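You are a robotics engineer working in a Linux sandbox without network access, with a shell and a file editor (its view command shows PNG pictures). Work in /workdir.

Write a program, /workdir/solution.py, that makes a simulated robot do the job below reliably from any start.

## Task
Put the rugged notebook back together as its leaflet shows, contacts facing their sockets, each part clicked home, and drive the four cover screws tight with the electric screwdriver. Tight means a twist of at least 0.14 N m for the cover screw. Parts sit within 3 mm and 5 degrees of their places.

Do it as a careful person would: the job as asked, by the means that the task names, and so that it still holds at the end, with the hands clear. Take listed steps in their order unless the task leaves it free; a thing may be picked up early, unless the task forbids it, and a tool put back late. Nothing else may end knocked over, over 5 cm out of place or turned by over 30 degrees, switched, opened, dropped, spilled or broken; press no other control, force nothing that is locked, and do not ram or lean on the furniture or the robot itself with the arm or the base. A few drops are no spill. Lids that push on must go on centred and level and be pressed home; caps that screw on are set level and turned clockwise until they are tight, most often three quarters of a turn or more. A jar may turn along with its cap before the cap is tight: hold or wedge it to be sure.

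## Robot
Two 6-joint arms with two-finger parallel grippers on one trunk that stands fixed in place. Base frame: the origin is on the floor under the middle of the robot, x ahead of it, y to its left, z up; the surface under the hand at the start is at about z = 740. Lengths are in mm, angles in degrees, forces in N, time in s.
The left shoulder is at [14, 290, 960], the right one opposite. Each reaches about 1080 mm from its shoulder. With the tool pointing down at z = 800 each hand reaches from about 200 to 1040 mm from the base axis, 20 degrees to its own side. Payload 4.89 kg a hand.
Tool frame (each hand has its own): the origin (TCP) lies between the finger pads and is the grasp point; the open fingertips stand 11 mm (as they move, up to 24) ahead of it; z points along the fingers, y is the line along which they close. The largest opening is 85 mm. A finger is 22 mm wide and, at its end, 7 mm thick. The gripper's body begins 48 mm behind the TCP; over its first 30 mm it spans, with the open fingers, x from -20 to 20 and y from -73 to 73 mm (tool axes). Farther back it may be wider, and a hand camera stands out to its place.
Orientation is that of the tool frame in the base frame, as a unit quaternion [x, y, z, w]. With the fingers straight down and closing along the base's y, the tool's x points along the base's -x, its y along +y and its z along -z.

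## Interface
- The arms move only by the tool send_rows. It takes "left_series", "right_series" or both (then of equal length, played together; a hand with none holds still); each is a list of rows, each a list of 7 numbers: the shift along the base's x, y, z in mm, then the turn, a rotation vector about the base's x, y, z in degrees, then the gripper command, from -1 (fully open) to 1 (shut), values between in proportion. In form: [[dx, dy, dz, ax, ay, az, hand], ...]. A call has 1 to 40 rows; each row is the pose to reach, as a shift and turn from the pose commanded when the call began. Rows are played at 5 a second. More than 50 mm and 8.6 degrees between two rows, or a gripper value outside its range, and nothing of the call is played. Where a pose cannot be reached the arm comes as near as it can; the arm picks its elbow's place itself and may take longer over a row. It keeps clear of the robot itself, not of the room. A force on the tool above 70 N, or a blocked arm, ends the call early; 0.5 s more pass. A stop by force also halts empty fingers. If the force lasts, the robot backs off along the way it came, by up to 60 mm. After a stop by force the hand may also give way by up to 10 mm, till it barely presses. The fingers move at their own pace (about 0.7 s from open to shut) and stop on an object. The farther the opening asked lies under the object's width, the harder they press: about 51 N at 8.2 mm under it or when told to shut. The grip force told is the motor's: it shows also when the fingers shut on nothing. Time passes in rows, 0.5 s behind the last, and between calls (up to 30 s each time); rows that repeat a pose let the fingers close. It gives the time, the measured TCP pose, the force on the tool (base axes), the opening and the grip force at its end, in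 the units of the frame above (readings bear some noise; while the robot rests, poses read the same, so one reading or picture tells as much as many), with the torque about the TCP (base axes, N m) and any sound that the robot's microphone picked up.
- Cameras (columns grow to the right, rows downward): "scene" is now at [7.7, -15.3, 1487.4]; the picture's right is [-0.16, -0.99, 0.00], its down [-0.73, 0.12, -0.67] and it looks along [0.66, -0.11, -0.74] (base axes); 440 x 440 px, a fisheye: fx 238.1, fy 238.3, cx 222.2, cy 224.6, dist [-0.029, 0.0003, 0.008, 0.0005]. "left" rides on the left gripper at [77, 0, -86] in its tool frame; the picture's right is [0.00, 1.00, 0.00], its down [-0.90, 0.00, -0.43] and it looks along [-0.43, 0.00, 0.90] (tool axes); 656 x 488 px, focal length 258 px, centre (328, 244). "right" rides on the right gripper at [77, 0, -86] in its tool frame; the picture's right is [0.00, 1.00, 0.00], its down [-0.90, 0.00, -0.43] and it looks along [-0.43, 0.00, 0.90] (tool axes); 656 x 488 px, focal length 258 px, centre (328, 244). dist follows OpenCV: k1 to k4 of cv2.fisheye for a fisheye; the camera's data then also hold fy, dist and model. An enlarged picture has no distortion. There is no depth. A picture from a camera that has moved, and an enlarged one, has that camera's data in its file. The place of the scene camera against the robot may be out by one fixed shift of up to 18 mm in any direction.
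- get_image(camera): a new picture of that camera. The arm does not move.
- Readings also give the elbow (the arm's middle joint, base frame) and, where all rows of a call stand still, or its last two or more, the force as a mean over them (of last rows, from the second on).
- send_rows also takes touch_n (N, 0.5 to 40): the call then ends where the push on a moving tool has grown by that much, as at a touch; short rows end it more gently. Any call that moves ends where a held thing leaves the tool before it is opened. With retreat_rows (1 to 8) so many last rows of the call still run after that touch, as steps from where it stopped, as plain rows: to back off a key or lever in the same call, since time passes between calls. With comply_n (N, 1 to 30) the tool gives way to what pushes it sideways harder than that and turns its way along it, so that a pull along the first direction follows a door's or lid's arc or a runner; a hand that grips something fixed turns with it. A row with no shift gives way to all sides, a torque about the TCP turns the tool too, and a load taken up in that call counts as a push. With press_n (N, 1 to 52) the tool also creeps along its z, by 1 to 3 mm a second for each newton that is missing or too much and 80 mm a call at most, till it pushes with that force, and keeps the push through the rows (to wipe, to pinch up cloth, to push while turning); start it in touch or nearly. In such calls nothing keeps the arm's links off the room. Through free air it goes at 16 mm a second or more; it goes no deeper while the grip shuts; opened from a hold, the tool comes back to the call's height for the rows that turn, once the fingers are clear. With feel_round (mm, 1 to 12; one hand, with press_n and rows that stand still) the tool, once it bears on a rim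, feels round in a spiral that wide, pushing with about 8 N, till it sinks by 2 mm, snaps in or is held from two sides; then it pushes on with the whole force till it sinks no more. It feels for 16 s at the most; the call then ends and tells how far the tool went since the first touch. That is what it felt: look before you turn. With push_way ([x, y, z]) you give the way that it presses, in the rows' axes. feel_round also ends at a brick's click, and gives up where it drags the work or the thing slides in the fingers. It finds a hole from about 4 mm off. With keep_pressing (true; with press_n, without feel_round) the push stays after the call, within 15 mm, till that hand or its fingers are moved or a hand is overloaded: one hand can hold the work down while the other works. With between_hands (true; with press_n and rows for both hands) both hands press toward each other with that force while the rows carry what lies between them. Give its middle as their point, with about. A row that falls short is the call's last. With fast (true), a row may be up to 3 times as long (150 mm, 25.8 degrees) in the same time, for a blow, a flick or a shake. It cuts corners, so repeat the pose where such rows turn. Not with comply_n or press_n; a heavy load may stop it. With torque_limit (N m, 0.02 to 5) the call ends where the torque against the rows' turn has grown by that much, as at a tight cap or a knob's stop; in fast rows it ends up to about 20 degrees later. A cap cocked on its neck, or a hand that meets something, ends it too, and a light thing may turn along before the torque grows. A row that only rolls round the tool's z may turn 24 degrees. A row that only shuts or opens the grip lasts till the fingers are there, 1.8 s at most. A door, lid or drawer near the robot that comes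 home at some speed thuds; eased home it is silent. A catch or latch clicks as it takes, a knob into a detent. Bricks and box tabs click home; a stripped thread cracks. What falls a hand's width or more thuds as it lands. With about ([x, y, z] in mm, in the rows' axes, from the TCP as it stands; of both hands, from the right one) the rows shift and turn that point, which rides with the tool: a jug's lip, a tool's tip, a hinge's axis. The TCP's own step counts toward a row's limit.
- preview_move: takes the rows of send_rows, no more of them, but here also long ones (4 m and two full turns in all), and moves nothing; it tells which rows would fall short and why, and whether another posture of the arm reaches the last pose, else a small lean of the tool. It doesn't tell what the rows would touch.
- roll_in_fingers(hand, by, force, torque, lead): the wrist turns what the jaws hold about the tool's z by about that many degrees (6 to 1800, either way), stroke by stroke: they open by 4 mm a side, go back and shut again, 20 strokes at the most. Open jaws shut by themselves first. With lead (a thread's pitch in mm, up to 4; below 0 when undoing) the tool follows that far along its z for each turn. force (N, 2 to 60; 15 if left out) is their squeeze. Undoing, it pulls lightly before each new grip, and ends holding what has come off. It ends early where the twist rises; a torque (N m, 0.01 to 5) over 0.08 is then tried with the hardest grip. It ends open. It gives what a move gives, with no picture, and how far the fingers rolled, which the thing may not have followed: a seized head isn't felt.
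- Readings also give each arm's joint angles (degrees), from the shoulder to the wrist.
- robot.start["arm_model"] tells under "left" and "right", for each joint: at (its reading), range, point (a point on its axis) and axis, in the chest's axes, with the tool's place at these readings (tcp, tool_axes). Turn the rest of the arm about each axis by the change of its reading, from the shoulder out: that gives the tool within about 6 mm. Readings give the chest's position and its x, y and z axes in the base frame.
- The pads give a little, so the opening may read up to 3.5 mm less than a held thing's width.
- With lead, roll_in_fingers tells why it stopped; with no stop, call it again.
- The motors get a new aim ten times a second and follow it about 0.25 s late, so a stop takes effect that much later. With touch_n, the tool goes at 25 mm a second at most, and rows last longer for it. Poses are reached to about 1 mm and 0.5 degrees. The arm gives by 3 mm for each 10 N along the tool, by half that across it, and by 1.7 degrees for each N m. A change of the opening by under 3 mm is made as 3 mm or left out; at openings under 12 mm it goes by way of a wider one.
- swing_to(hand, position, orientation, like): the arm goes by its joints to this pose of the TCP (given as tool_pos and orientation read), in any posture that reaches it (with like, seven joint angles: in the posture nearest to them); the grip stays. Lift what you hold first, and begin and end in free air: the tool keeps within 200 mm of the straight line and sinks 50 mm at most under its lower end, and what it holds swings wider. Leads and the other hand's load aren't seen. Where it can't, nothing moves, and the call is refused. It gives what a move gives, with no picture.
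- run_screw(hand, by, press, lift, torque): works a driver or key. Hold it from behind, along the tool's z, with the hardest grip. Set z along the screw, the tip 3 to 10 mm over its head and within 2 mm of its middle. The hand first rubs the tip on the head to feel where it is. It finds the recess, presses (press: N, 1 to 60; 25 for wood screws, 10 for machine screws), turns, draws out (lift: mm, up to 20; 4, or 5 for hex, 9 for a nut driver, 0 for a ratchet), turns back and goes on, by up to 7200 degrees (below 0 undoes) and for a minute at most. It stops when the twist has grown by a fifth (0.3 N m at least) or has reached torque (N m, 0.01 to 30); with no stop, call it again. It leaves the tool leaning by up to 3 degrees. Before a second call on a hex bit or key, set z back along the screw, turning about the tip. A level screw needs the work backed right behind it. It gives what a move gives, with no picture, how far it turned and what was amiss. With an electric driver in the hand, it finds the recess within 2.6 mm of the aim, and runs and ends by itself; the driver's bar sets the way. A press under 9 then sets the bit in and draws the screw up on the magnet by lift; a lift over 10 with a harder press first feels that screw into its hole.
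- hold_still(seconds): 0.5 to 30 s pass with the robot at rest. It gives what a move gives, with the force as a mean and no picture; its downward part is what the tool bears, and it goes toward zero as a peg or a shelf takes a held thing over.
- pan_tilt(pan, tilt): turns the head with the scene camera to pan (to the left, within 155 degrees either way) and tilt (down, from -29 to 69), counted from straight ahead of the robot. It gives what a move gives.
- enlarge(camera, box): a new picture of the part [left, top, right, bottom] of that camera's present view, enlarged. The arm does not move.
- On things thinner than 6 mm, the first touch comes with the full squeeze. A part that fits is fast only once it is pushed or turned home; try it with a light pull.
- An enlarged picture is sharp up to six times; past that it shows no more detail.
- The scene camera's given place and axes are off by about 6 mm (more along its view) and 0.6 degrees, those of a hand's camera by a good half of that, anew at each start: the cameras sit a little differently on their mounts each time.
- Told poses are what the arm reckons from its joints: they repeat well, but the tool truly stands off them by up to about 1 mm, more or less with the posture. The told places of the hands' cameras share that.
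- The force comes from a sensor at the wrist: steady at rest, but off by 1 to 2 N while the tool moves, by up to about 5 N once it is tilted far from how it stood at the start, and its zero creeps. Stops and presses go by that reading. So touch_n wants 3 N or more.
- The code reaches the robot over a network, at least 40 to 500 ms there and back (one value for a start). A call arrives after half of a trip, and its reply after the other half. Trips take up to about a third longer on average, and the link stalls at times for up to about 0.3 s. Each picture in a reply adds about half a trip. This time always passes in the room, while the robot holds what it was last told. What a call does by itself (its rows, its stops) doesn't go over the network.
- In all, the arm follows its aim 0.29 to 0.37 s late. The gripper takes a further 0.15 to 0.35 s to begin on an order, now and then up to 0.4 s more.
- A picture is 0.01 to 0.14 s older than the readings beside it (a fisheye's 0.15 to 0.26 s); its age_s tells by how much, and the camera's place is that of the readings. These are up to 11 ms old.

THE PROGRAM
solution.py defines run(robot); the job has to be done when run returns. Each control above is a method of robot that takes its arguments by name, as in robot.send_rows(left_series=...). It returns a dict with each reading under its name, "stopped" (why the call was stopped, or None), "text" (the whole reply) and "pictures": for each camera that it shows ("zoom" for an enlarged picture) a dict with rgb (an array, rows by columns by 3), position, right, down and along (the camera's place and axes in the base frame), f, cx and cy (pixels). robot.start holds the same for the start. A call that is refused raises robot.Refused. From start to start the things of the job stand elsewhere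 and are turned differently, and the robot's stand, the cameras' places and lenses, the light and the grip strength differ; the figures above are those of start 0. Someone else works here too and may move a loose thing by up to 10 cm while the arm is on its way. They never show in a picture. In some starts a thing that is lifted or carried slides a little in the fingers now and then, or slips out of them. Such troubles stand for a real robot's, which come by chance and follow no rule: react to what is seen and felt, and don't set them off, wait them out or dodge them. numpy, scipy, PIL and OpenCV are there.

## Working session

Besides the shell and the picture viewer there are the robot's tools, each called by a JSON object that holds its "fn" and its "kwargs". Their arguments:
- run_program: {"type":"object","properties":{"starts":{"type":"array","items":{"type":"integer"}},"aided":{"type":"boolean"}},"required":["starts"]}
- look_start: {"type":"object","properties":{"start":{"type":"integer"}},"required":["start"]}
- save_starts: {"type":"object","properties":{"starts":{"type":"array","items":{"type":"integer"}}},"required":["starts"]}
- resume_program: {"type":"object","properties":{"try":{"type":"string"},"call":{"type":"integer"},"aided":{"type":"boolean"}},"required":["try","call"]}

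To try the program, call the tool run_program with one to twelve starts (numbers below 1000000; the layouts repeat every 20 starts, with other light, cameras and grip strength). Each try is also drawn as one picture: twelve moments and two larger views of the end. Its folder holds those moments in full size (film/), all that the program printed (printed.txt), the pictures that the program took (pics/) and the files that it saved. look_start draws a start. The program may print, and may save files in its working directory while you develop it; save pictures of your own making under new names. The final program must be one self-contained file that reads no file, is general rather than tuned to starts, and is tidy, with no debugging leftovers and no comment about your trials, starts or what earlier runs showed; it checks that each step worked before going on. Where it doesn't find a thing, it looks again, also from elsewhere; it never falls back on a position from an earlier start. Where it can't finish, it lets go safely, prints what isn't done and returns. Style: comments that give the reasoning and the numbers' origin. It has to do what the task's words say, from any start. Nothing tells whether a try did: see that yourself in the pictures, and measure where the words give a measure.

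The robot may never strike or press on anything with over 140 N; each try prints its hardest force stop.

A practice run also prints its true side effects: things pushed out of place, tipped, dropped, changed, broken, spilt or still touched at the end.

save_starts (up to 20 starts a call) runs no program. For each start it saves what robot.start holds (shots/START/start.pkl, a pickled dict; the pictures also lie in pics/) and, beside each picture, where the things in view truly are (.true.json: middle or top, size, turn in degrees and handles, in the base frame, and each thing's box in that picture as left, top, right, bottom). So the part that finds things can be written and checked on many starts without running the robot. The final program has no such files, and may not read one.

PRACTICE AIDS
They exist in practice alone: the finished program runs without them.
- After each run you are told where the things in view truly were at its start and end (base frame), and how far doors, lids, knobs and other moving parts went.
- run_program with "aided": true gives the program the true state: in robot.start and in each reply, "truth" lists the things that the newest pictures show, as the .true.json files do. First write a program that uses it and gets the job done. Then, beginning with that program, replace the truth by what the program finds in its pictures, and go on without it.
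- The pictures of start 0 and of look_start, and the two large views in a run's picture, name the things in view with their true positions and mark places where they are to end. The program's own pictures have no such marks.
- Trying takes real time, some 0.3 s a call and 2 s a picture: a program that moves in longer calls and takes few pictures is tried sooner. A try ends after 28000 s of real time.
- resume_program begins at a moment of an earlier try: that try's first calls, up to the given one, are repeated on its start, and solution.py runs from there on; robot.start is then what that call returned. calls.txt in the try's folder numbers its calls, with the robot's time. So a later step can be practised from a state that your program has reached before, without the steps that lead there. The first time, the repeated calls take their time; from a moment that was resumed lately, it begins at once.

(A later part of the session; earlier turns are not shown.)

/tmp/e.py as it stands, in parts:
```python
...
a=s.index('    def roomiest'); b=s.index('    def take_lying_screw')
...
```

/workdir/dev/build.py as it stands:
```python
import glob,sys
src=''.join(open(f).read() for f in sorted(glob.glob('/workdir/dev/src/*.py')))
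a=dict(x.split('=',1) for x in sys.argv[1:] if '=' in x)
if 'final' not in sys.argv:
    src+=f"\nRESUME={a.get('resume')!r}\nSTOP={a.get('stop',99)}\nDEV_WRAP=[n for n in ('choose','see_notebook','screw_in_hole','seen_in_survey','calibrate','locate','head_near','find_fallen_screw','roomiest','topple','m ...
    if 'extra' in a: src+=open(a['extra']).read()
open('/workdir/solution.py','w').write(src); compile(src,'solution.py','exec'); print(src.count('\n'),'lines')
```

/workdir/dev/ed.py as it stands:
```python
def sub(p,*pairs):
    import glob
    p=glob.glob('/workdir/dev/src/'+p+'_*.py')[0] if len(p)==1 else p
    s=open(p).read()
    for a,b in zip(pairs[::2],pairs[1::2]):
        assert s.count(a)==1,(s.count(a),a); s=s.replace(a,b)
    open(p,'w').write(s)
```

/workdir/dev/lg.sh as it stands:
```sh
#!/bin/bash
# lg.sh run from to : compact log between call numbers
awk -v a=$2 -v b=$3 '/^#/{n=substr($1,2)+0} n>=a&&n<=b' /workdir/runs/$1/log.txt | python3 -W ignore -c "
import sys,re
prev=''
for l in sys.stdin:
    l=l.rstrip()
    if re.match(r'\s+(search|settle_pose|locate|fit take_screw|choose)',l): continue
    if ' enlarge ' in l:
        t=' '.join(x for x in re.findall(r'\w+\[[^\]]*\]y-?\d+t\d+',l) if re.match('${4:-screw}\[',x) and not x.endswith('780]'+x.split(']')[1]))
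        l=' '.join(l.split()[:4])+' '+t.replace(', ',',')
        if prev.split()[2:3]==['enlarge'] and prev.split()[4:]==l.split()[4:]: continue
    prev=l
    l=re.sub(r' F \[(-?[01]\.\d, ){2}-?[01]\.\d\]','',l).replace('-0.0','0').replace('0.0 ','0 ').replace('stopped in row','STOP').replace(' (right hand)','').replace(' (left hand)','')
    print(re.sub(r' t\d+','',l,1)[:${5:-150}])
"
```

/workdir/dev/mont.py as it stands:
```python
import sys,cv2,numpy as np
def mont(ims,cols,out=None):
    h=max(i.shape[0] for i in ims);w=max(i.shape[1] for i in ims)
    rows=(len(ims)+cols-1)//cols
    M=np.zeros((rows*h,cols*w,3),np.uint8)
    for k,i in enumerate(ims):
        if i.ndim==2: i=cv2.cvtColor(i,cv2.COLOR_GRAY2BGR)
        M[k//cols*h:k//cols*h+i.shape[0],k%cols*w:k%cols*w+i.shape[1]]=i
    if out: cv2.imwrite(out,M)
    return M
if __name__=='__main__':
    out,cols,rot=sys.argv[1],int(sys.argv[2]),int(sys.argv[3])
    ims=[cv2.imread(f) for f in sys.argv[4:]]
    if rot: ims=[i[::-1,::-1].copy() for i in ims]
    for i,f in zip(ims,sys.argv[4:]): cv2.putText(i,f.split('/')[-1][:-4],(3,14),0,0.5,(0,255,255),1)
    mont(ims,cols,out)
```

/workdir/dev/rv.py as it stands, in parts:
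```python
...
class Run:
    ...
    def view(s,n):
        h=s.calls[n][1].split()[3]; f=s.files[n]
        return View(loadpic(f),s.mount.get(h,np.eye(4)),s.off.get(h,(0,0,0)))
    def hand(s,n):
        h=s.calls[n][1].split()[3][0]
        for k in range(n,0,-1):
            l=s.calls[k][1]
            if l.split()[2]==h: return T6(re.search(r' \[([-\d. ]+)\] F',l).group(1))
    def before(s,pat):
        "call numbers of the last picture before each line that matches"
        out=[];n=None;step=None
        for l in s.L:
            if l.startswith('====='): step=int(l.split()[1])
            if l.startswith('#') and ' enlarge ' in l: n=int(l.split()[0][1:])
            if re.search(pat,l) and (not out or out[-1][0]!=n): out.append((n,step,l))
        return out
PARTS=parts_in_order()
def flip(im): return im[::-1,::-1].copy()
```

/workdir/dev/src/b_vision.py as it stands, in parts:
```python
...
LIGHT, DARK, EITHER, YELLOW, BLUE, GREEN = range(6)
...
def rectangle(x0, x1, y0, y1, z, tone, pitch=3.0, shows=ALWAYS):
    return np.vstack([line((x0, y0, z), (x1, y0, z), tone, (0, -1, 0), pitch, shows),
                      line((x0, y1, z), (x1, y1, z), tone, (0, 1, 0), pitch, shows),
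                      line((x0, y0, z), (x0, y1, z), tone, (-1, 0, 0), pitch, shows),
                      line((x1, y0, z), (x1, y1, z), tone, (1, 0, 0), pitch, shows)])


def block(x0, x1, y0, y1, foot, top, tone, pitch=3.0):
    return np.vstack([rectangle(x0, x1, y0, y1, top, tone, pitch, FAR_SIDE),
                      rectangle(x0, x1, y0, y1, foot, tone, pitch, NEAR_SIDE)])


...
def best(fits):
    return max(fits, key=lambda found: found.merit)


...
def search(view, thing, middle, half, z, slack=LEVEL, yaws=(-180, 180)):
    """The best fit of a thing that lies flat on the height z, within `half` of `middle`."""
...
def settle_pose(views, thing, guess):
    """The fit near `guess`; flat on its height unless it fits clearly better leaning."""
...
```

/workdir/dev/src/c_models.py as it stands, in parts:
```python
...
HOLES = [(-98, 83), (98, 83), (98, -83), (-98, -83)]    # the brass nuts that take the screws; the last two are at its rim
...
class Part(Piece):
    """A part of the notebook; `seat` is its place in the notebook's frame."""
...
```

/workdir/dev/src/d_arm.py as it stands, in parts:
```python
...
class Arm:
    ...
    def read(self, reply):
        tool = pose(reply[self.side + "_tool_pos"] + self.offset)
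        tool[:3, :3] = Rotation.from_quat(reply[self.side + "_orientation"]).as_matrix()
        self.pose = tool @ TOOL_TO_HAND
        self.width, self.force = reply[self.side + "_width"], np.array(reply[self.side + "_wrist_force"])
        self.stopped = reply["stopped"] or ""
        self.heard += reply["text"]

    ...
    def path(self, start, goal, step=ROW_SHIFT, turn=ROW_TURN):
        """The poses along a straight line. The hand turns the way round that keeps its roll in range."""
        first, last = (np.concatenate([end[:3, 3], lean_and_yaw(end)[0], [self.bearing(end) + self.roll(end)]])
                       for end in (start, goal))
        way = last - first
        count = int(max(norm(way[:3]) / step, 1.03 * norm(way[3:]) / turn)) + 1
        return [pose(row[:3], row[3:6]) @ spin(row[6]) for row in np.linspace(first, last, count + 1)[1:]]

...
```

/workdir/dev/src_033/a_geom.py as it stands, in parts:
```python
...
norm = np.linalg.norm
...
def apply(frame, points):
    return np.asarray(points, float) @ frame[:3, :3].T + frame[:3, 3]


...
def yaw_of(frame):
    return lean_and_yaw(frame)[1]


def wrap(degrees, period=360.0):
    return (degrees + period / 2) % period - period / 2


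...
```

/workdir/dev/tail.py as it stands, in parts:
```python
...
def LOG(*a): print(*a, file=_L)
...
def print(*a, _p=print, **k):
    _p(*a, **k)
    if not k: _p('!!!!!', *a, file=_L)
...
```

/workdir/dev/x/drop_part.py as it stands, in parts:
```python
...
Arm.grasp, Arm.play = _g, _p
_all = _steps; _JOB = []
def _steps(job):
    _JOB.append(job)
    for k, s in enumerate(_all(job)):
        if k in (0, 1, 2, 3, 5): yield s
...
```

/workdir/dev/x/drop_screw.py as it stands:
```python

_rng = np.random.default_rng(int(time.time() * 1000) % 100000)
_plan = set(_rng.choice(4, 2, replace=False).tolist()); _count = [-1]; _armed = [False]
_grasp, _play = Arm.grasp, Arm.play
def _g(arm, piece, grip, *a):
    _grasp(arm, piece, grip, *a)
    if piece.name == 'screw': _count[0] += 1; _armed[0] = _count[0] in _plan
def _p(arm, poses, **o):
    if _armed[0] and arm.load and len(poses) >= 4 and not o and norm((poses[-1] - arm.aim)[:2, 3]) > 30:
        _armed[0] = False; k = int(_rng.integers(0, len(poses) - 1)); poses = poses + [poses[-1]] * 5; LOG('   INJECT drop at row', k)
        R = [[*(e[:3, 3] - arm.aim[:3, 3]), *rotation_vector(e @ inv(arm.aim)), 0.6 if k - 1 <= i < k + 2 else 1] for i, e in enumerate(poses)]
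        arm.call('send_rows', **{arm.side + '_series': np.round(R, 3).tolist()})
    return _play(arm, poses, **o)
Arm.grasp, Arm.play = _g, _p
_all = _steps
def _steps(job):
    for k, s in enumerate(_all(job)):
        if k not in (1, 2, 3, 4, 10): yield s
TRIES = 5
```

```bash
cd /workdir; awk '/^#/{n=substr($1,2)+0} n>=185&&n<=202' runs/045_start30/log.txt | grep -v "^#.* r[0-9]" | sed 's/ t[0-9]* / /; s/module\[[^ ]* [^ ]* [^ ]*//; s/disk\[[^ ]* [^ ]* [^ ]*//' | cut -c1-170 | head -32; cd dev; python3 - <<'EOF'
exec(open('rv.py').read())
from mont import mont
ims=[]
for name in ('045_start30','045_start37'):
    r=Run(name)
    b=r.before('battery no longer')
    n=b[0][0]; prev=max(k for k in r.files if k<n)
    print(name,prev,n,r.calls[n][1][-60:], round(r.hand(n)[0,3]), yaw_of(r.hand(n)))
    ims+=[cv2.resize(flip(cv2.imread(r.files[k])),None,fx=.75,fy=.75) for k in (prev,n)]
mont(ims,2,'/tmp/a.png')
EOF
```

```text
#185 enlarge right [172, 58, 491, 295]   pack[595, -26, 771]y-98t4 drive[552, 319, 771]y165t90 cover[520, -297, 747]y-88t0 screw[707, -128, 752]y-96t0 screw[704, -158, 75
    search battery@597.1 -36.1 806.9 -0.0 -0.1 0.0 -> Fit(591.9 -35.4 739.6 -0.0 0.0 -0.6 s0.30 v1.00) 0.1s
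    settle_pose battery@597.1 -36.1 806.9 -0.0 -0.1 0.0 -> Fit(591.9 -35.3 739.3 -0.0 0.1 -0.7 s0.29 v1.00) 0.1s
    search battery@597.1 -36.1 806.9 -0.0 -0.1 0.0 -> Fit(593.1 -28.7 767.6 0.0 0.0 -10.5 s0.41 v1.00) 0.1s
    settle_pose battery@597.1 -36.1 806.9 -0.0 -0.1 0.0 -> Fit(593.2 -28.7 767.4 0.0 0.1 -10.5 s0.42 v1.00) 0.1s
    search battery@597.1 -36.1 806.9 -0.0 -0.1 0.0 -> Fit(612.0 -15.8 780.3 0.0 -0.0 -0.1 s0.42 v1.00) 0.1s
    settle_pose battery@597.1 -36.1 806.9 -0.0 -0.1 0.0 -> Fit(611.8 -16.0 780.6 0.1 -0.0 -0.1 s0.42 v1.00) 0.1s
    search battery@597.1 -36.1 806.9 -0.0 -0.1 0.0 -> Fit(625.6 -67.2 756.8 -0.0 -0.0 179.9 s0.41 v1.00) 0.1s
    settle_pose battery@597.1 -36.1 806.9 -0.0 -0.1 0.0 -> Fit(625.6 -67.2 756.7 -0.0 -0.0 179.9 s0.41 v1.00) 0.1s
#186 enlarge right [0, 0, 656, 488]   pack[595, -26, 771]y-98t4 drive[552, 319, 771]y165t90 cover[520, -297, 747]y-88t0 screw[707, -128, 752]y-96t0 screw[704, -158, 752]y
    search battery@597.1 -36.1 806.9 -0.0 -0.1 0.0 -> Fit(636.6 4.2 739.0 0.1 -0.1 -0.4 s0.41 v1.00) 0.2s
    settle_pose battery@597.1 -36.1 806.9 -0.0 -0.1 0.0 -> Fit(636.9 4.4 738.6 0.2 -0.1 -0.3 s0.41 v1.00) 0.0s
    search battery@597.1 -36.1 806.9 -0.0 -0.1 0.0 -> Fit(549.9 28.6 767.7 -0.1 -0.0 89.4 s0.38 v1.00) 0.2s
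    settle_pose battery@597.1 -36.1 806.9 -0.0 -0.1 0.0 -> Fit(549.9 28.7 767.5 -0.1 -0.1 89.5 s0.38 v1.00) 0.1s
    search battery@597.1 -36.1 806.9 -0.0 -0.1 0.0 -> Fit(534.3 22.5 780.0 -0.0 -0.0 89.7 s0.47 v0.89) 0.2s
    settle_pose battery@597.1 -36.1 806.9 -0.0 -0.1 0.0 -> Fit(534.3 22.5 780.1 -0.0 -0.0 89.7 s0.46 v0.89) 0.1s
    search battery@597.1 -36.1 806.9 -0.0 -0.1 0.0 -> Fit(587.4 -106.0 757.4 -0.1 -0.1 90.3 s0.38 v1.00) 0.2s
    settle_pose battery@597.1 -36.1 806.9 -0.0 -0.1 0.0 -> Fit(587.3 -105.9 757.6 -0.1 -0.1 90.3 s0.38 v1.00) 0.1s
    search battery@597.1 -36.1 806.9 -0.0 -0.1 0.0 -> Fit(569.6 330.2 738.6 -0.8 0.3 164.1 s0.48 v1.00) 0.2s
    search battery@597.1 -36.1 806.9 -0.0 -0.1 0.0 -> Fit(605.8 -106.9 739.9 -0.1 -0.2 90.4 s0.45 v1.00) 0.2s
    search battery@597.1 -36.1 806.9 -0.0 -0.1 0.0 -> Fit(419.3 367.7 738.5 -0.6 0.3 -3.4 s0.95 v1.00) 0.2s
    search battery@597.1 -36.1 806.9 -0.0 -0.1 0.0 -> Fit(442.0 -321.8 739.0 0.0 0.5 -177.5 s0.47 v1.00) 0.2s
    search battery@597.1 -36.1 806.9 -0.0 -0.1 0.0 -> Fit(941.6 -31.2 740.6 -0.1 -0.0 -93.3 s0.46 v1.00) 0.2s
    seen_in_survey battery@597.1 -36.1 806.9 -0.0 -0.1 0.0 -> ([419.3 367.7 738.5 -0.6 0.3 -3.4]) 1.7s
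#189 enlarge left [164, 61, 479, 295]   pack[595, -26, 771]y-98t4 drive[552, 319, 771]y165t90 cover[520, -297, 747]y-88t0 screw[707, -128, 752]y-96t0 screw[704, -158, 752
    search battery@597.1 -36.1 806.9 -0.0 -0.1 0.0 -> Fit(437.2 378.5 740.0 -0.0 0.0 -104.9 s0.11 v1.00) 0.1s
    settle_pose battery@597.1 -36.1 806.9 -0.0 -0.1 0.0 -> Fit(437.2 378.5 740.0 -0.0 0.0 -104.9 s0.11 v1.00) 0.1s
    search battery@597.1 -36.1 806.9 -0.0 -0.1 0.0 -> Fit(446.9 337.8 768.0 -0.0 0.0 -14.9 s0.22 v1.00) 0.1s
    settle_pose battery@597.1 -36.1 806.9 -0.0 -0.1 0.0 -> Fit(446.9 337.8 768.0 -0.0 0.0 -14.9 s0.22 v1.00) 0.1s
    search battery@597.1 -36.1 806.9 -0.0 -0.1 0.0 -> Fit(447.3 369.6 780.0 0.0 -0.0 165.1 s0.19 v0.99) 0.1s
    settle_pose battery@597.1 -36.1 806.9 -0.0 -0.1 0.0 -> Fit(447.3 369.6 780.0 0.0 -0.0 165.1 s0.18 v0.99) 0.1s
    search battery@597.1 -36.1 806.9 -0.0 -0.1 0.0 -> Fit(454.5 338.9 757.0 0.0 -0.0 -14.9 s0.23 v1.00) 0.1s
045_start30 211 215 screw[698, -218, 752]y-96t0 screwdriver[740, -23, 899]y-82t0 527 -0.7
045_start37 192 195 over[541, -387, 747]y-88t0 screwdriver[798, -174, 899]y-79t0 564 0.19999999999999818
```

View /tmp/a.png

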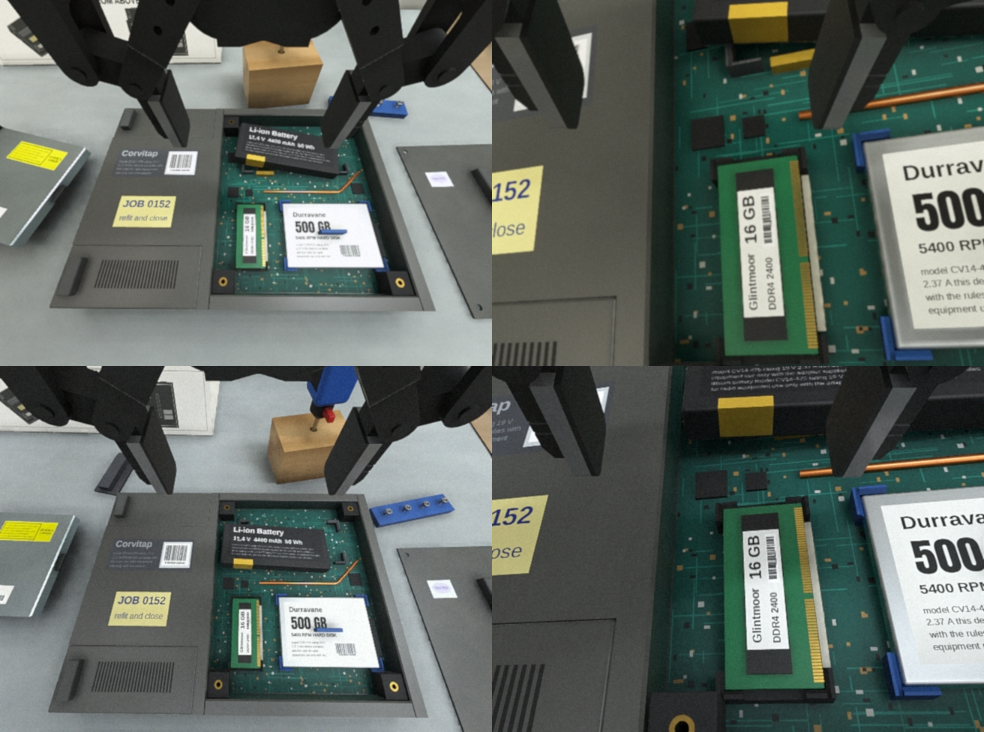

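```bash
cd /workdir/dev; cat > t_batt.py <<'EOF'
exec(open('rv.py').read())
cv2.setNumThreads(1)
import sys
data=[]
for name in [f'045_start{s}' for s in (20,22,30,31,32,37)]+['041_start28','041_start34','041_start38','039_start24']:
    r=Run(name); seen=set()
    for i,l in enumerate(r.L):
        if l.startswith('#') and ' enlarge ' in l and 'scene' not in l and r.L[i+1].startswith('    search battery'):
            n=int(l.split()[0][1:]); t=re.search(r'pack\[(.*?)\]y(-?\d+)t(\d+)',l)
            if not t: continue
            c=np.array(eval(t.group(1)),float); v=r.view(n); h=r.hand(n)
            if h[2,3]>1000: continue
            big='[0, 0, 656' in l or (eval(re.search(r'\[.*?\]',l).group(0))[2]-eval(re.search(r'\[.*?\]',l).group(0))[0])>450
            mid=v.camera[:3,3]+(np.tan(np.radians(15))*(v.camera[2,3]-740),0,0)
            off=norm((mid-c)[:2]); key=(tuple(c//4),big)
            if off>(140 if big else 45) or key in seen: continue
            seen.add(key); data.append((name,n,v,c,int(t.group(2))+90,int(t.group(3)),mid,140 if big else 35))
print(len(data))
T0=TONES.copy()
for label,tone,pitch in [('dark',(-1/3,-1/3,-1/3),1.5),('a',(0.5,-1,-0.5),1.5),('b',(1,-1,-0.5),1.5),('b1',(1,-1,-0.5),1.0),('c',(1,-1.1,-0.2),1.5)]:
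    TONES=np.vstack([T0,[tone]]).astype(np.float32)
    E=np.vstack([block(-26.9,26.9,-64.9,64.9,0.4,16.3,len(T0),4),rectangle(-27.2,-20.9,27.9,50.1,17.1,YELLOW,pitch)])
    P=Part('b',E,740,2,np.eye(4),54,68,(55.8,0,17)); out=[]
    for name,n,v,c,yaw,tilt,mid,half in data:
        F=[settle_pose([v],P,search(v,P,mid,half,z).pose) for z in (740,757,768,780)]
        f=best(F); e=norm((apply(f.pose,(0,0,8))-c)[:2]); ok=e<5 and abs(wrap(yaw_of(f.pose)-yaw))<4
        out.append(f"{f.merit:.2f}{'' if ok else 'X'}")
    print(label,' '.join(out))
print([(int(d[3][2]),d[5]) for d in data])
EOF
timeout 560 python3 t_batt.py
```

```text
39
dark 0.95 0.52X 0.49X 0.62 0.62 0.95 0.95 0.96 0.53X 0.55X 0.63 0.45X 0.96 0.68 0.62 0.48X 0.47X 1.00 0.51X 0.50X 0.62 0.65 0.95 0.60X 0.88 0.61 0.59X 0.95 0.81 0.89 0.49X 0.62X 0.96 0.67 0.62X 0.93 0.98 0.96 0.96
a 0.96 0.53X 0.63 0.76 0.73 0.96 0.95 0.98 0.59X 0.59X 0.79 0.64 0.96 0.76 0.65 0.76 0.57 1.00 0.75 0.62 0.57X 0.72 0.96 0.80 0.92 0.80 0.74 0.95 0.84 0.91 0.71 0.58X 0.98 0.85 0.69 0.96 1.00 0.96 0.96
b 1.00 0.84 0.71 0.79 0.76 1.00 0.99 0.99 0.71 0.63X 0.88 0.71 1.00 0.79 0.73 0.82 0.70 1.00 0.80 0.73 0.87 0.66X 0.99 0.84 0.95 0.83 0.77 1.00 0.87 0.88 0.78 0.70 1.00 0.88 0.83 0.92 1.00 1.00 0.98
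b1 1.00 0.87 0.72 0.82 0.79 1.00 0.99 0.99 0.73 0.66X 0.90 0.70 1.00 0.81 0.70 0.85 0.68 1.00 0.83 0.70 0.88 0.86 0.99 0.84 0.96 0.85 0.79 1.00 0.86 0.90 0.82 0.71 1.00 0.90 0.85 0.93 1.00 1.00 0.99
c 1.00 0.83 0.70 0.81 0.77 1.00 0.98 0.99 0.70 0.58X 0.81 0.68 1.00 0.79 0.75 0.83 0.73 1.00 0.82 0.77 0.89 0.69X 0.99 0.79 0.87 0.84 0.81 1.00 0.81 0.82 0.80 0.66 0.97 0.88 0.88 0.90 1.00 1.00 0.98
[(748, 0), (778, 11), (778, 11), (771, 5), (771, 5), (748, 0), (748, 0), (748, 0), (780, 12), (780, 12), (777, 10), (777, 10), (748, 0), (772, 5), (772, 5), (771, 4), (771, 4), (748, 0), (771, 5), (771, 5), (772, 11), (772, 11), (748, 0), (778, 11), (778, 11), (771, 5), (771, 5), (748, 0), (788, 0), (788, 0), (771, 5), (771, 5), (748, 0), (770, 4), (770, 4), (748, 0), (748, 0), (748, 0), (748, 0)]
```

```bash
cd /workdir; python3 - <<'EOF'
import sys; sys.path.insert(0,'/workdir/dev')
from ed import sub
sub('b', '''# holds up under any light far better than the colours themselves.
LIGHT, DARK, EITHER, YELLOW, BLUE, GREEN = range(6)
TONES = np.array([[1 / 3, 1 / 3, 1 / 3], [-1 / 3, -1 / 3, -1 / 3], [1 / 3, 1 / 3, 1 / 3],
                  [0.5, 0.5, -1], [-0.75, -0.25, 1], [-1, 1, 0]], np.float32)''',
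'''# holds up under any light far better than the colours themselves. BLACK is darker than a grey top
# and less green than the notebook's main board, which is just as dark.
LIGHT, DARK, EITHER, YELLOW, BLUE, GREEN, BLACK = range(7)
TONES = np.array([[1 / 3, 1 / 3, 1 / 3], [-1 / 3, -1 / 3, -1 / 3], [1 / 3, 1 / 3, 1 / 3],
                  [0.5, 0.5, -1], [-0.75, -0.25, 1], [-1, 1, 0], [1, -1, -0.5]], np.float32)''')
sub('c', "0.4, 16.3, DARK, 4),", "0.4, 16.3, BLACK, 4),", "17.1, YELLOW, 1.5)])      # the contact", "17.1, YELLOW, 1)])        # the contact")
EOF
cd dev; cat > t_part.py <<'EOF'
exec(open('rv.py').read())
cv2.setNumThreads(1)
for k,word,key,zc in ((0,'memory','module',2),(1,'hard','disk',9)):
  P=PARTS[k]; out=[]
  for name in [f'045_start{s}' for s in (20,22,30,31,32,37)]:
    r=Run(name); seen=set()
    for i,l in enumerate(r.L):
        if l.startswith('#') and ' enlarge ' in l and 'scene' not in l and r.L[i+1].startswith('    search '+word):
            n=int(l.split()[0][1:]); t=re.search(key+r'\[(.*?)\]y(-?\d+)t(\d+)',l)
            if not t: continue
            c=np.array(eval(t.group(1)),float); v=r.view(n); h=r.hand(n)
            if h[2,3]>1000 or c[2]<760: continue
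            b=eval(re.search(r'\[.*?\]',l).group(0)); big=b[2]-b[0]>450
            mid=v.camera[:3,3]+(np.tan(np.radians(15))*(v.camera[2,3]-P.rest),0,0)
            off=norm((mid-c)[:2]); key2=(tuple(c//4),big)
            if off>(140 if big else 45) or key2 in seen: continue
            seen.add(key2)
            f=best([settle_pose([v],P,search(v,P,mid,140 if big else 35,z).pose) for z in {P.rest,740,740+P.seat[2,3],768,780}])
            e=norm((apply(f.pose,(0,0,zc))-c)); ok=e<6 and abs(wrap(yaw_of(f.pose)-int(t.group(2))-90))<6
            out.append(f"{name[-2:]}#{n}:{f.merit:.2f}{'' if ok else 'X'}/t{t.group(3)}{'B' if big else ''}")
  print(word,' '.join(out))
EOF
timeout 560 python3 t_part.py
```

```text
memory 20#55:0.99/t0B 20#57:1.00/t0 20#68:0.54X/t180 20#69:0.52/t180B 22#58:0.75/t0B 22#60:1.00/t0 30#53:0.82/t14B 30#63:1.00/t14 30#70:0.99/t1 30#83:0.98/t4 31#55:0.80/t55B 31#57:0.50X/t55 32#55:0.99/t0B 32#58:1.00/t0 32#71:0.99/t0B 32#74:1.00/t0 37#55:0.99/t0B 37#57:1.00/t0 37#69:0.98/t0B 37#71:1.00/t0
hard 20#248:0.78/t6B 20#250:0.70/t6 20#264:0.80/t8B 20#266:0.64/t8 22#100:0.77/t10B 22#102:0.72/t10 22#116:0.84/t10B 22#118:0.57/t10 30#121:0.79/t5B 30#123:0.68/t5 30#138:0.75/t8B 31#192:0.77/t7B 31#203:0.71/t5 31#204:0.68/t5B 32#131:0.50X/t8 32#132:0.73/t8B 32#143:0.70/t6 32#144:0.72/t6B 37#110:0.69/t11B 37#112:0.72/t11 37#126:0.74/t5B 37#128:0.78/t5
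```

```bash
cd /workdir; dev/lg.sh 041_start38 208 222 screw 150 | grep -v "^ *fit"; echo; dev/lg.sh 041_start38 242 256 screw 150 | grep -v "^ *fit"; echo;  dev/lg.sh 039_start10 190 193 screw 150
```

```text
#208 r r2  [877.6 -336.9 789.3 -0.1 -0.2 -0.3] w 19.5
#209 r r10 {'touch_n': 4.0} [877.0 -336.0 774.5 -0.1 0.3 0.2] w 19.5
#210 r r4  [877.0 -336.0 774.6 -0.1 0.3 0.2] w 8.9
#211 r r3  [877.2 -335.7 790.7 -0.1 0.3 0.2] w 8.9
#212 r r2  [876.6 -335.8 832.0 -0.1 0.3 0.2] w 8.2
#213 r r14  [590.7 -102.2 832.1 -0.1 0.3 0.2] w 0.0
!!!!! Trouble in setting screw 1 in its hole: the screw slipped out of the fingers.
#214 r r6  [669.8 -185.3 1030.6 0.3 0.3 0.2] w 85.1  ['heard: thud']
#215 enlarge right screw[557,-59,743]y92t76
===== 6 setting screw 1 in its hole call 216
#217 r r8  [895.3 -381.1 886.8 0.2 0.3 0.2] w 85.1
#218 enlarge right screw[877,-366,752]y-90t0 screw[877,-396,752]y-90t0 screw[877,-426,752]y-90t0
#219 r r2  [875.9 -426.1 831.6 0.3 0.3 0.2] w 19.5
#220 r r2  [876.1 -426.1 810.2 0.3 0.3 0.2] w 19.5
#221 enlarge right screw[877,-396,752]y-90t0 screw[877,-426,752]y-90t0
    head_near -> Fit(876.6 -426.1 759.6 0 0 0 s0.90 v1.00) 0.0s
#222 r r2  [876.0 -425.8 789.4 0.3 0.3 0.2] w 19.5

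#242 r r3  [877.6 -366.7 789.8 -0.2 -0.3 -0.1] w 8.9
#243 r r2  [877.7 -366.6 832.0 -0.2 -0.3 -0.1] w 8.9
#244 r r4  [772.8 -366.9 831.5 -0.2 -0.3 -0.1] w 8.9
#245 r r10  [772.7 -102.4 831.9 -0.2 -0.3 -0.1] w 1.7
!!!!! Trouble in setting screw 2 in its hole: the screw slipped out of the fingers.
#246 r r1  [772.9 -102.9 832.1 -0.2 -0.3 -0.1] w 1.7
#247 r r6  [669.6 -185.2 1030.3 0.1 -0.3 0.1] w 85.1  ['heard: thud']
#248 enlarge right screw[557,-59,743]y92t76 screw[744,-47,783]y-147t76
===== 7 setting screw 2 in its hole call 249
#250 r r8  [895.6 -381.6 887.3 0.1 -0.3 0.1] w 85.1
#251 enlarge right screw[877,-396,752]y-90t0
#252 r r2  [876.4 -396.4 832.3 0.1 -0.2 0.1] w 19.5
#253 r r2  [876.5 -396.7 809.3 0.1 -0.2 0.1] w 19.5
#254 enlarge right screw[877,-396,752]y-90t0
    head_near -> Fit(876.8 -396.8 759.4 0 0 0 s0.90 v1.00) 0.0s
#255 r r2  [876.7 -396.4 789.1 0.1 -0.2 0.1] w 19.5
#256 r r10 {'touch_n': 4.0} [876.7 -397.6 775.0 0.1 -0.2 0.1] w 19.5

#190 r r3  [706.3 -129.1 790.3 0.3 -0.3 90.2] w 8.8
#191 r r2  [706.3 -129.1 832.4 0.3 -0.3 90.1] w 8.8
#192 r r20  [441.9 47.7 831.9 -0.6 -0.6 0.1] w 0.0
!!!!! Trouble in setting screw 1 in its hole: the screw slipped out of the fingers.
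#193 r r1  [441.9 47.7 831.9 -0.6 -0.6 0.2] w 0.0
```

```bash
cd /workdir; python3 - <<'EOF'
t=open('dev/x/drop_screw.py').read()
t=t.replace("norm((poses[-1] - arm.aim)[:2, 3]) > 30:","norm((poses[-1] - arm.aim)[:2, 3]) > 30 and min(norm((apply(_JOB[0].notebook.pose, (*h, 0)) - poses[-1][:3, 3])[:2]) for h in HOLES) < 20:")
t=t.replace("k = int(_rng.integers(0, len(poses) - 1))","k = len(poses) - int(_rng.integers(1, 4))")
t=t.replace("def _steps(job):\n","_JOB = []\ndef _steps(job):\n    _JOB.append(job)\n").replace("TRIES = 5","TRIES = 4")
t+="_pr = print\ndef print(*a, **k): LOG('!!!!!', *a)\n"
open('dev/x/drop_screw.py','w').write(t)
EOF
cat > dev/screws.py <<'EOF'
import sys,glob,re,numpy as np
for d in sorted(glob.glob(f'/workdir/runs/{sys.argv[1]}_start*'),key=lambda d:int(d.split('start')[1])):
    L=open(d+'/log.txt').read().split('\n'); N=[l for l in L if l.startswith('offsets')]
    N=np.array([float(x) for x in N[0].split(' N ')[1].split()[:2]]+[740]); out=[]; seen=[]; n=''
    for l in L:
        if l.startswith('#'): n=l.split()[0]
        if ' enlarge ' in l:
            for m in re.finditer(r'screw\[(.*?)\]y(-?\d+)t(\d+)',l):
                c=np.array(eval(m.group(1)))-N; t=int(m.group(3))
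                if (t<15 and (abs(c[2]-12)<2 or c[2]>52 or abs(c[2]-40)<2)) or c[2]>56: continue
                if all(np.linalg.norm(c-s)>6 for s in seen): seen.append(c); out.append(f'@{c.round().astype(int).tolist()}t{t}'.replace(' ',''))
            for m in re.finditer(r'screwdriver\[(.*?)\]',l): drv=(np.array(eval(m.group(1)))-N)[:2].round().astype(int).tolist()
        if l.startswith('!!!!!'):
            w=l.split(': ',1)[-1][:34].replace('the screw slipped out of the finge','DROP').replace('the stand is empty and no fallen s','unseen').replace('!!!!! The notebook is back togethe','OK')
            if not out or not out[-1].endswith(w): out.append(n+w)
        m=re.match(r'\s+(topple|move_into_the_open|find_fallen_screw)',l)
        if m: out.append({'t':'topple','m':'moved','f':'found'}[m.group(1)[0]])
        if 'its limit' in l: out.append(n+'LIMIT')
    print(d.split('start')[1],'drv',drv,' '.join(out))
EOF
python3 dev/build.py extra=dev/x/drop_screw.py
```

```text
1605 lines
```

{"fn": "run_program", "kwargs": {"starts": [20,22,30,31,32,37,29,24], "aided": true}}

```text
start 20: the program crashed; ended at 0 s after 0 calls; force stops 0; side effects: none; picture: runs/046_start20/film.png
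truly, at the start (base frame, mm): short memory module middle [841.0, 93.0, 756.0], turned -94.0 degrees; tabbed hard disk middle [832.0, 223.0, 749.0], turned -82.0 degrees; flat battery pack middle [549.0, 237.0, 748.0], turned -91.0 degrees; modular optical drive middle [686.0, 190.0, 771.0], turned 160.0 degrees; vented base cover middle [641.0, -426.0, 747.0], turned -86.0 degrees; cover screw middle [850.0, -367.0, 752.0], turned -88.0 degrees; cover screw middle [851.0, -397.0, 752.0], turned -88.0 degrees; foam rib middle [841.0, 93.0, 747.0], turned -94.0 degrees; cooler fan middle [640.0, 405.0, 748.0], turned -90.0 degrees; rugged notebook middle [690.0, -120.0, 765.0], turned -90.0 degrees; heat sink middle [780.0, 405.0, 760.0], turned -90.0 degrees; boot stick middle [570.0, 460.0, 767.0], turned -90.0 degrees; leaflet middle [1023.0, 159.0, 873.0], turned -96.0 degrees; electric cross screwdriver middle [875.0, -170.0, 899.0], turned -88.0 degrees; stick holder middle [570.0, 460.0, 747.0], turned -90.0 degrees; blue screw stand middle [851.0, -412.0, 745.0], turned -88.0 degrees
truly, at the end (base frame, mm): short memory module middle [841.0, 93.0, 756.0], turned -94.0 degrees; tabbed hard disk middle [832.0, 223.0, 749.0], turned -82.0 degrees; flat battery pack middle [549.0, 237.0, 748.0], turned -91.0 degrees; modular optical drive middle [686.0, 190.0, 771.0], turned 160.0 degrees; vented base cover middle [641.0, -426.0, 747.0], turned -86.0 degrees; cover screw middle [850.0, -367.0, 752.0], turned -88.0 degrees; cover screw middle [851.0, -397.0, 752.0], turned -88.0 degrees; foam rib middle [841.0, 93.0, 747.0], turned -94.0 degrees; cooler fan middle [640.0, 405.0, 748.0], turned -90.0 degrees; rugged notebook middle [690.0, -120.0, 765.0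], turned -90.0 degrees; heat sink middle [780.0, 405.0, 760.0], turned -90.0 degrees; boot stick middle [570.0, 460.0, 767.0], turned -90.0 degrees; leaflet middle [1023.0, 159.0, 873.0], turned -96.0 degrees; electric cross screwdriver middle [875.0, -170.0, 899.0], turned -88.0 degrees; stick holder middle [570.0, 460.0, 747.0], turned -90.0 degrees; blue screw stand middle [851.0, -412.0, 745.0], turned -88.0 degrees
in print
    def print(*a, **k): LOG('!!!!!', *a)
                        ~~~^^^^^^^^^^^^^
  File "solution.py", line 1496, in LOG
    def LOG(*a): print(*a, file=_L)
                 ~~~~~^^^^^^^^^^^^^
  File "solution.py", line 1605, in print
    def print(*a, **k): LOG('!!!!!', *a)
                        ~~~^^^^^^^^^^^^^
  File "solution.py", line 1496, in LOG
    def LOG(*a): print(*a, file=_L)
                 ~~~~~^^^^^^^^^^^^^
  File "solution.py", line 1605, in print
    def print(*a, **k): LOG('!!!!!', *a)
                        ~~~^^^^^^^^^^^^^
  File "solution.py", line 1496, in LOG
    def LOG(*a): print(*a, file=_L)
                 ~~~~~^^^^^^^^^^^^^
  File "solution.py", line 1605, in print
    def print(*a, **k): LOG('!!!!!', *a)
                        ~~~^^^^^^^^^^^^^
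  File "solution.py", line 1496, in LOG
    def LOG(*a): print(*a, file=_L)
                 ~~~~~^^^^^^^^^^^^^
  File "solution.py", line 1605, in print
    def print(*a, **k): LOG('!!!!!', *a)
                        ~~~^^^^^^^^^^^^^
  File "solution.py", line 1496, in LOG
    def LOG(*a): print(*a, file=_L)
                 ~~~~~^^^^^^^^^^^^^
  File "solution.py", line 1605, in print
    def print(*a, **k): LOG('!!!!!', *a)
                        ~~~^^^^^^^^^^^^^
  File "solution.py", line 1496, in LOG
    def LOG(*a): print(*a, file=_L)
                 ~~~~~^^^^^^^^^^^^^
  File "solution.py", line 1605, in print
    def print(*a, **k): LOG('!!!!!', *a)
                        ~~~^^^^^^^^^^^^^
  File "solution.py", line 1496, in LOG
    def LOG(*a): print(*a, file=_L)
                 ~~~~~^^^^^^^^^^^^^
  File "solution.py", line 1605, in print
    def print(*a, **k): LOG('!!!!!', *a)
                        ~~~^^^^^^^^^^^^^
  File "solution.py", line 1496, in LOG
    def LOG(*a): print(*a, file=_L)
                 ~~~~~^^^^^^^^^^^^^
  File "solution.py", line 1605, in print
    def print(*a, **k): LOG('!!!!!', *a)
                        ~~~^^^^^^^^^^^^^
  File "solution.py", line 1496, in LOG
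    def LOG(*a): print(*a, file=_L)
                 ~~~~~^^^^^^^^^^^^^
  File "solution.py", line 1605, in print
    def print(*a, **k): LOG('!!!!!', *a)
                        ~~~^^^^^^^^^^^^^
  File "solution.py", line 1496, in LOG
    def LOG(*a): print(*a, file=_L)
                 ~~~~~^^^^^^^^^^^^^
  File "solution.py", line 1605, in print
    def print(*a, **k): LOG('!!!!!', *a)
                        ~~~^^^^^^^^^^^^^
RecursionError: maximum recursion depth exceeded

start 22: the program crashed; ended at 0 s after 0 calls; force stops 0; side effects: none; picture: runs/046_start22/film.png
truly, at the start (base frame, mm): short memory module middle [864.0, 134.0, 756.0], turned -80.0 degrees; tabbed hard disk middle [850.0, 291.0, 749.0], turned -9.0 degrees; flat battery pack middle [588.0, 169.0, 748.0], turned -86.0 degrees; modular optical drive middle [705.0, 182.0, 771.0], turned -180.0 degrees; vented base cover middle [664.0, -412.0, 747.0], turned -91.0 degrees; rugged notebook middle [690.0, -120.0, 765.0], turned -90.0 degrees; foam block middle [705.0, 185.0, 749.0], turned -90.0 degrees; electric cross screwdriver middle [874.0, -126.0, 899.0], turned -88.0 degrees; way bar (green end pushed in: it drives in; red: o middle [869.0, -126.0, 848.0], slid to 5.0 (shut -5.0, open 5.0); blue screw stand middle [814.0, -402.0, 745.0], turned -88.0 degrees
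truly, at the end (base frame, mm): short memory module middle [864.0, 134.0, 756.0], turned -80.0 degrees; tabbed hard disk middle [850.0, 291.0, 749.0], turned -9.0 degrees; flat battery pack middle [588.0, 169.0, 748.0], turned -86.0 degrees; modular optical drive middle [705.0, 182.0, 771.0], turned -180.0 degrees; vented base cover middle [664.0, -412.0, 747.0], turned -91.0 degrees; rugged notebook middle [690.0, -120.0, 765.0], turned -90.0 degrees; foam block middle [705.0, 185.0, 749.0], turned -90.0 degrees; electric cross screwdriver middle [874.0, -126.0, 899.0], turned -88.0 degrees; way bar (green end pushed in: it drives in; red: o middle [869.0, -126.0, 848.0], slid to 5.0 (shut -5.0, open 5.0); blue screw stand middle [814.0, -402.0, 745.0], turned -88.0 degrees
truly, parts that move: way bar (green end pushed in: it drives in; red: o slides from -5 (shut) to 5 (open) mm: 5 at the start, 5 to 5 on the way, 5 at the end
in print
    def print(*a, **k): LOG('!!!!!', *a)
                        ~~~^^^^^^^^^^^^^
  File "solution.py", line 1496, in LOG
    def LOG(*a): print(*a, file=_L)
                 ~~~~~^^^^^^^^^^^^^
  File "solution.py", line 1605, in print
    def print(*a, **k): LOG('!!!!!', *a)
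                        ~~~^^^^^^^^^^^^^
  File "solution.py", line 1496, in LOG
    def LOG(*a): print(*a, file=_L)
                 ~~~~~^^^^^^^^^^^^^
  File "solution.py", line 1605, in print
    def print(*a, **k): LOG('!!!!!', *a)
                        ~~~^^^^^^^^^^^^^
  File "solution.py", line 1496, in LOG
    def LOG(*a): print(*a, file=_L)
                 ~~~~~^^^^^^^^^^^^^
  File "solution.py", line 1605, in print
    def print(*a, **k): LOG('!!!!!', *a)
                        ~~~^^^^^^^^^^^^^
  File "solution.py", line 1496, in LOG
    def LOG(*a): print(*a, file=_L)
                 ~~~~~^^^^^^^^^^^^^
  File "solution.py", line 1605, in print
    def print(*a, **k): LOG('!!!!!', *a)
                        ~~~^^^^^^^^^^^^^
  File "solution.py", line 1496, in LOG
    def LOG(*a): print(*a, file=_L)
                 ~~~~~^^^^^^^^^^^^^
  File "solution.py", line 1605, in print
    def print(*a, **k): LOG('!!!!!', *a)
                        ~~~^^^^^^^^^^^^^
  File "solution.py", line 1496, in LOG
    def LOG(*a): print(*a, file=_L)
                 ~~~~~^^^^^^^^^^^^^
  File "solution.py", line 1605, in print
    def print(*a, **k): LOG('!!!!!', *a)
                        ~~~^^^^^^^^^^^^^
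  File "solution.py", line 1496, in LOG
    def LOG(*a): print(*a, file=_L)
                 ~~~~~^^^^^^^^^^^^^
  File "solution.py", line 1605, in print
    def print(*a, **k): LOG('!!!!!', *a)
                        ~~~^^^^^^^^^^^^^
  File "solution.py", line 1496, in LOG
    def LOG(*a): print(*a, file=_L)
                 ~~~~~^^^^^^^^^^^^^
  File "solution.py", line 1605, in print
    def print(*a, **k): LOG('!!!!!', *a)
                        ~~~^^^^^^^^^^^^^
  File "solution.py", line 1496, in LOG
    def LOG(*a): print(*a, file=_L)
                 ~~~~~^^^^^^^^^^^^^
  File "solution.py", line 1605, in print
    def print(*a, **k): LOG('!!!!!', *a)
                        ~~~^^^^^^^^^^^^^
  File "solution.py", line 1496, in LOG
    def LOG(*a): print(*a, file=_L)
                 ~~~~~^^^^^^^^^^^^^
  File "solution.py", line 1605, in print
    def print(*a, **k): LOG('!!!!!', *a)
                        ~~~^^^^^^^^^^^^^
RecursionError: maximum recursion depth exceeded

start 30: the program crashed; ended at 0 s after 0 calls; force stops 0; side effects: none; picture: runs/046_start30/film.png
truly, at the start (base frame, mm): short memory module middle [742.0, 193.0, 756.0], turned -58.0 degrees; tabbed hard disk middle [714.0, 447.0, 749.0], turned -176.0 degrees; flat battery pack middle [419.0, 370.0, 748.0], turned -93.0 degrees; modular optical drive middle [552.0, 319.0, 771.0], turned 165.0 degrees; vented base cover middle [520.0, -297.0, 747.0], turned -88.0 degrees; cover screw middle [707.0, -128.0, 752.0], turned -96.0 degrees; cover screw middle [704.0, -158.0, 752.0], turned -96.0 degrees; cover screw middle [701.0, -188.0, 752.0], turned -96.0 degrees; cover screw middle [698.0, -218.0, 752.0], turned -96.0 degrees; electric cross screwdriver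 middle [740.0, -23.0, 899.0], turned -82.0 degrees; rugged notebook middle [540.0, 30.0, 765.0], turned -90.0 degrees; way bar (green end pushed in: it drives in; red: o middle [735.0, -24.0, 848.0], slid to 5.0 (shut -5.0, open 5.0); blue screw stand middle [702.0, -173.0, 745.0], turned -96.0 degrees; foam rib middle [742.0, 193.0, 747.0], turned -58.0 degrees; electric cross screwdriver shaft middle [741.0, -23.0, 795.0], turned to 0.0 degrees (shut 0.0, open 360.0); tool block middle [741.0, -23.0, 775.0], turned -82.0 degrees
truly, at the end (base frame, mm): short memory module middle [742.0, 193.0, 756.0], turned -58.0 degrees; tabbed hard disk middle [714.0, 447.0, 749.0], turned -176.0 degrees; flat battery pack middle [419.0, 370.0, 748.0], turned -93.0 degrees; modular optical drive middle [552.0, 319.0, 771.0], turned 165.0 degrees; vented base cover middle [520.0, -297.0, 747.0], turned -88.0 degrees; cover screw middle [707.0, -128.0, 752.0], turned -96.0 degrees; cover screw middle [704.0, -158.0, 752.0], turned -96.0 degrees; cover screw middle [701.0, -188.0, 752.0], turned -96.0 degrees; cover screw middle [698.0, -218.0, 752.0], turned -96.0 degrees; electric cross screwdriver middle [740.0, -23.0, 899.0], turned -82.0 degrees; rugged notebook middle [540.0, 30.0, 765.0], turned -90.0 degrees; way bar (green end pushed in: it drives in; red: o middle [735.0, -24.0, 848.0], slid to 5.0 (shut -5.0, open 5.0); blue screw stand middle [702.0, -173.0, 745.0], turned -96.0 degrees; foam rib middle [742.0, 193.0, 747.0], turned -58.0 degrees; electric cross screwdriver shaft middle [741.0, -23.0, 795.0], turned to 0.0 degrees (shut 0.0, open 360.0); tool block middle [741.0, -23.0, 775.0], turned -82.0 degrees
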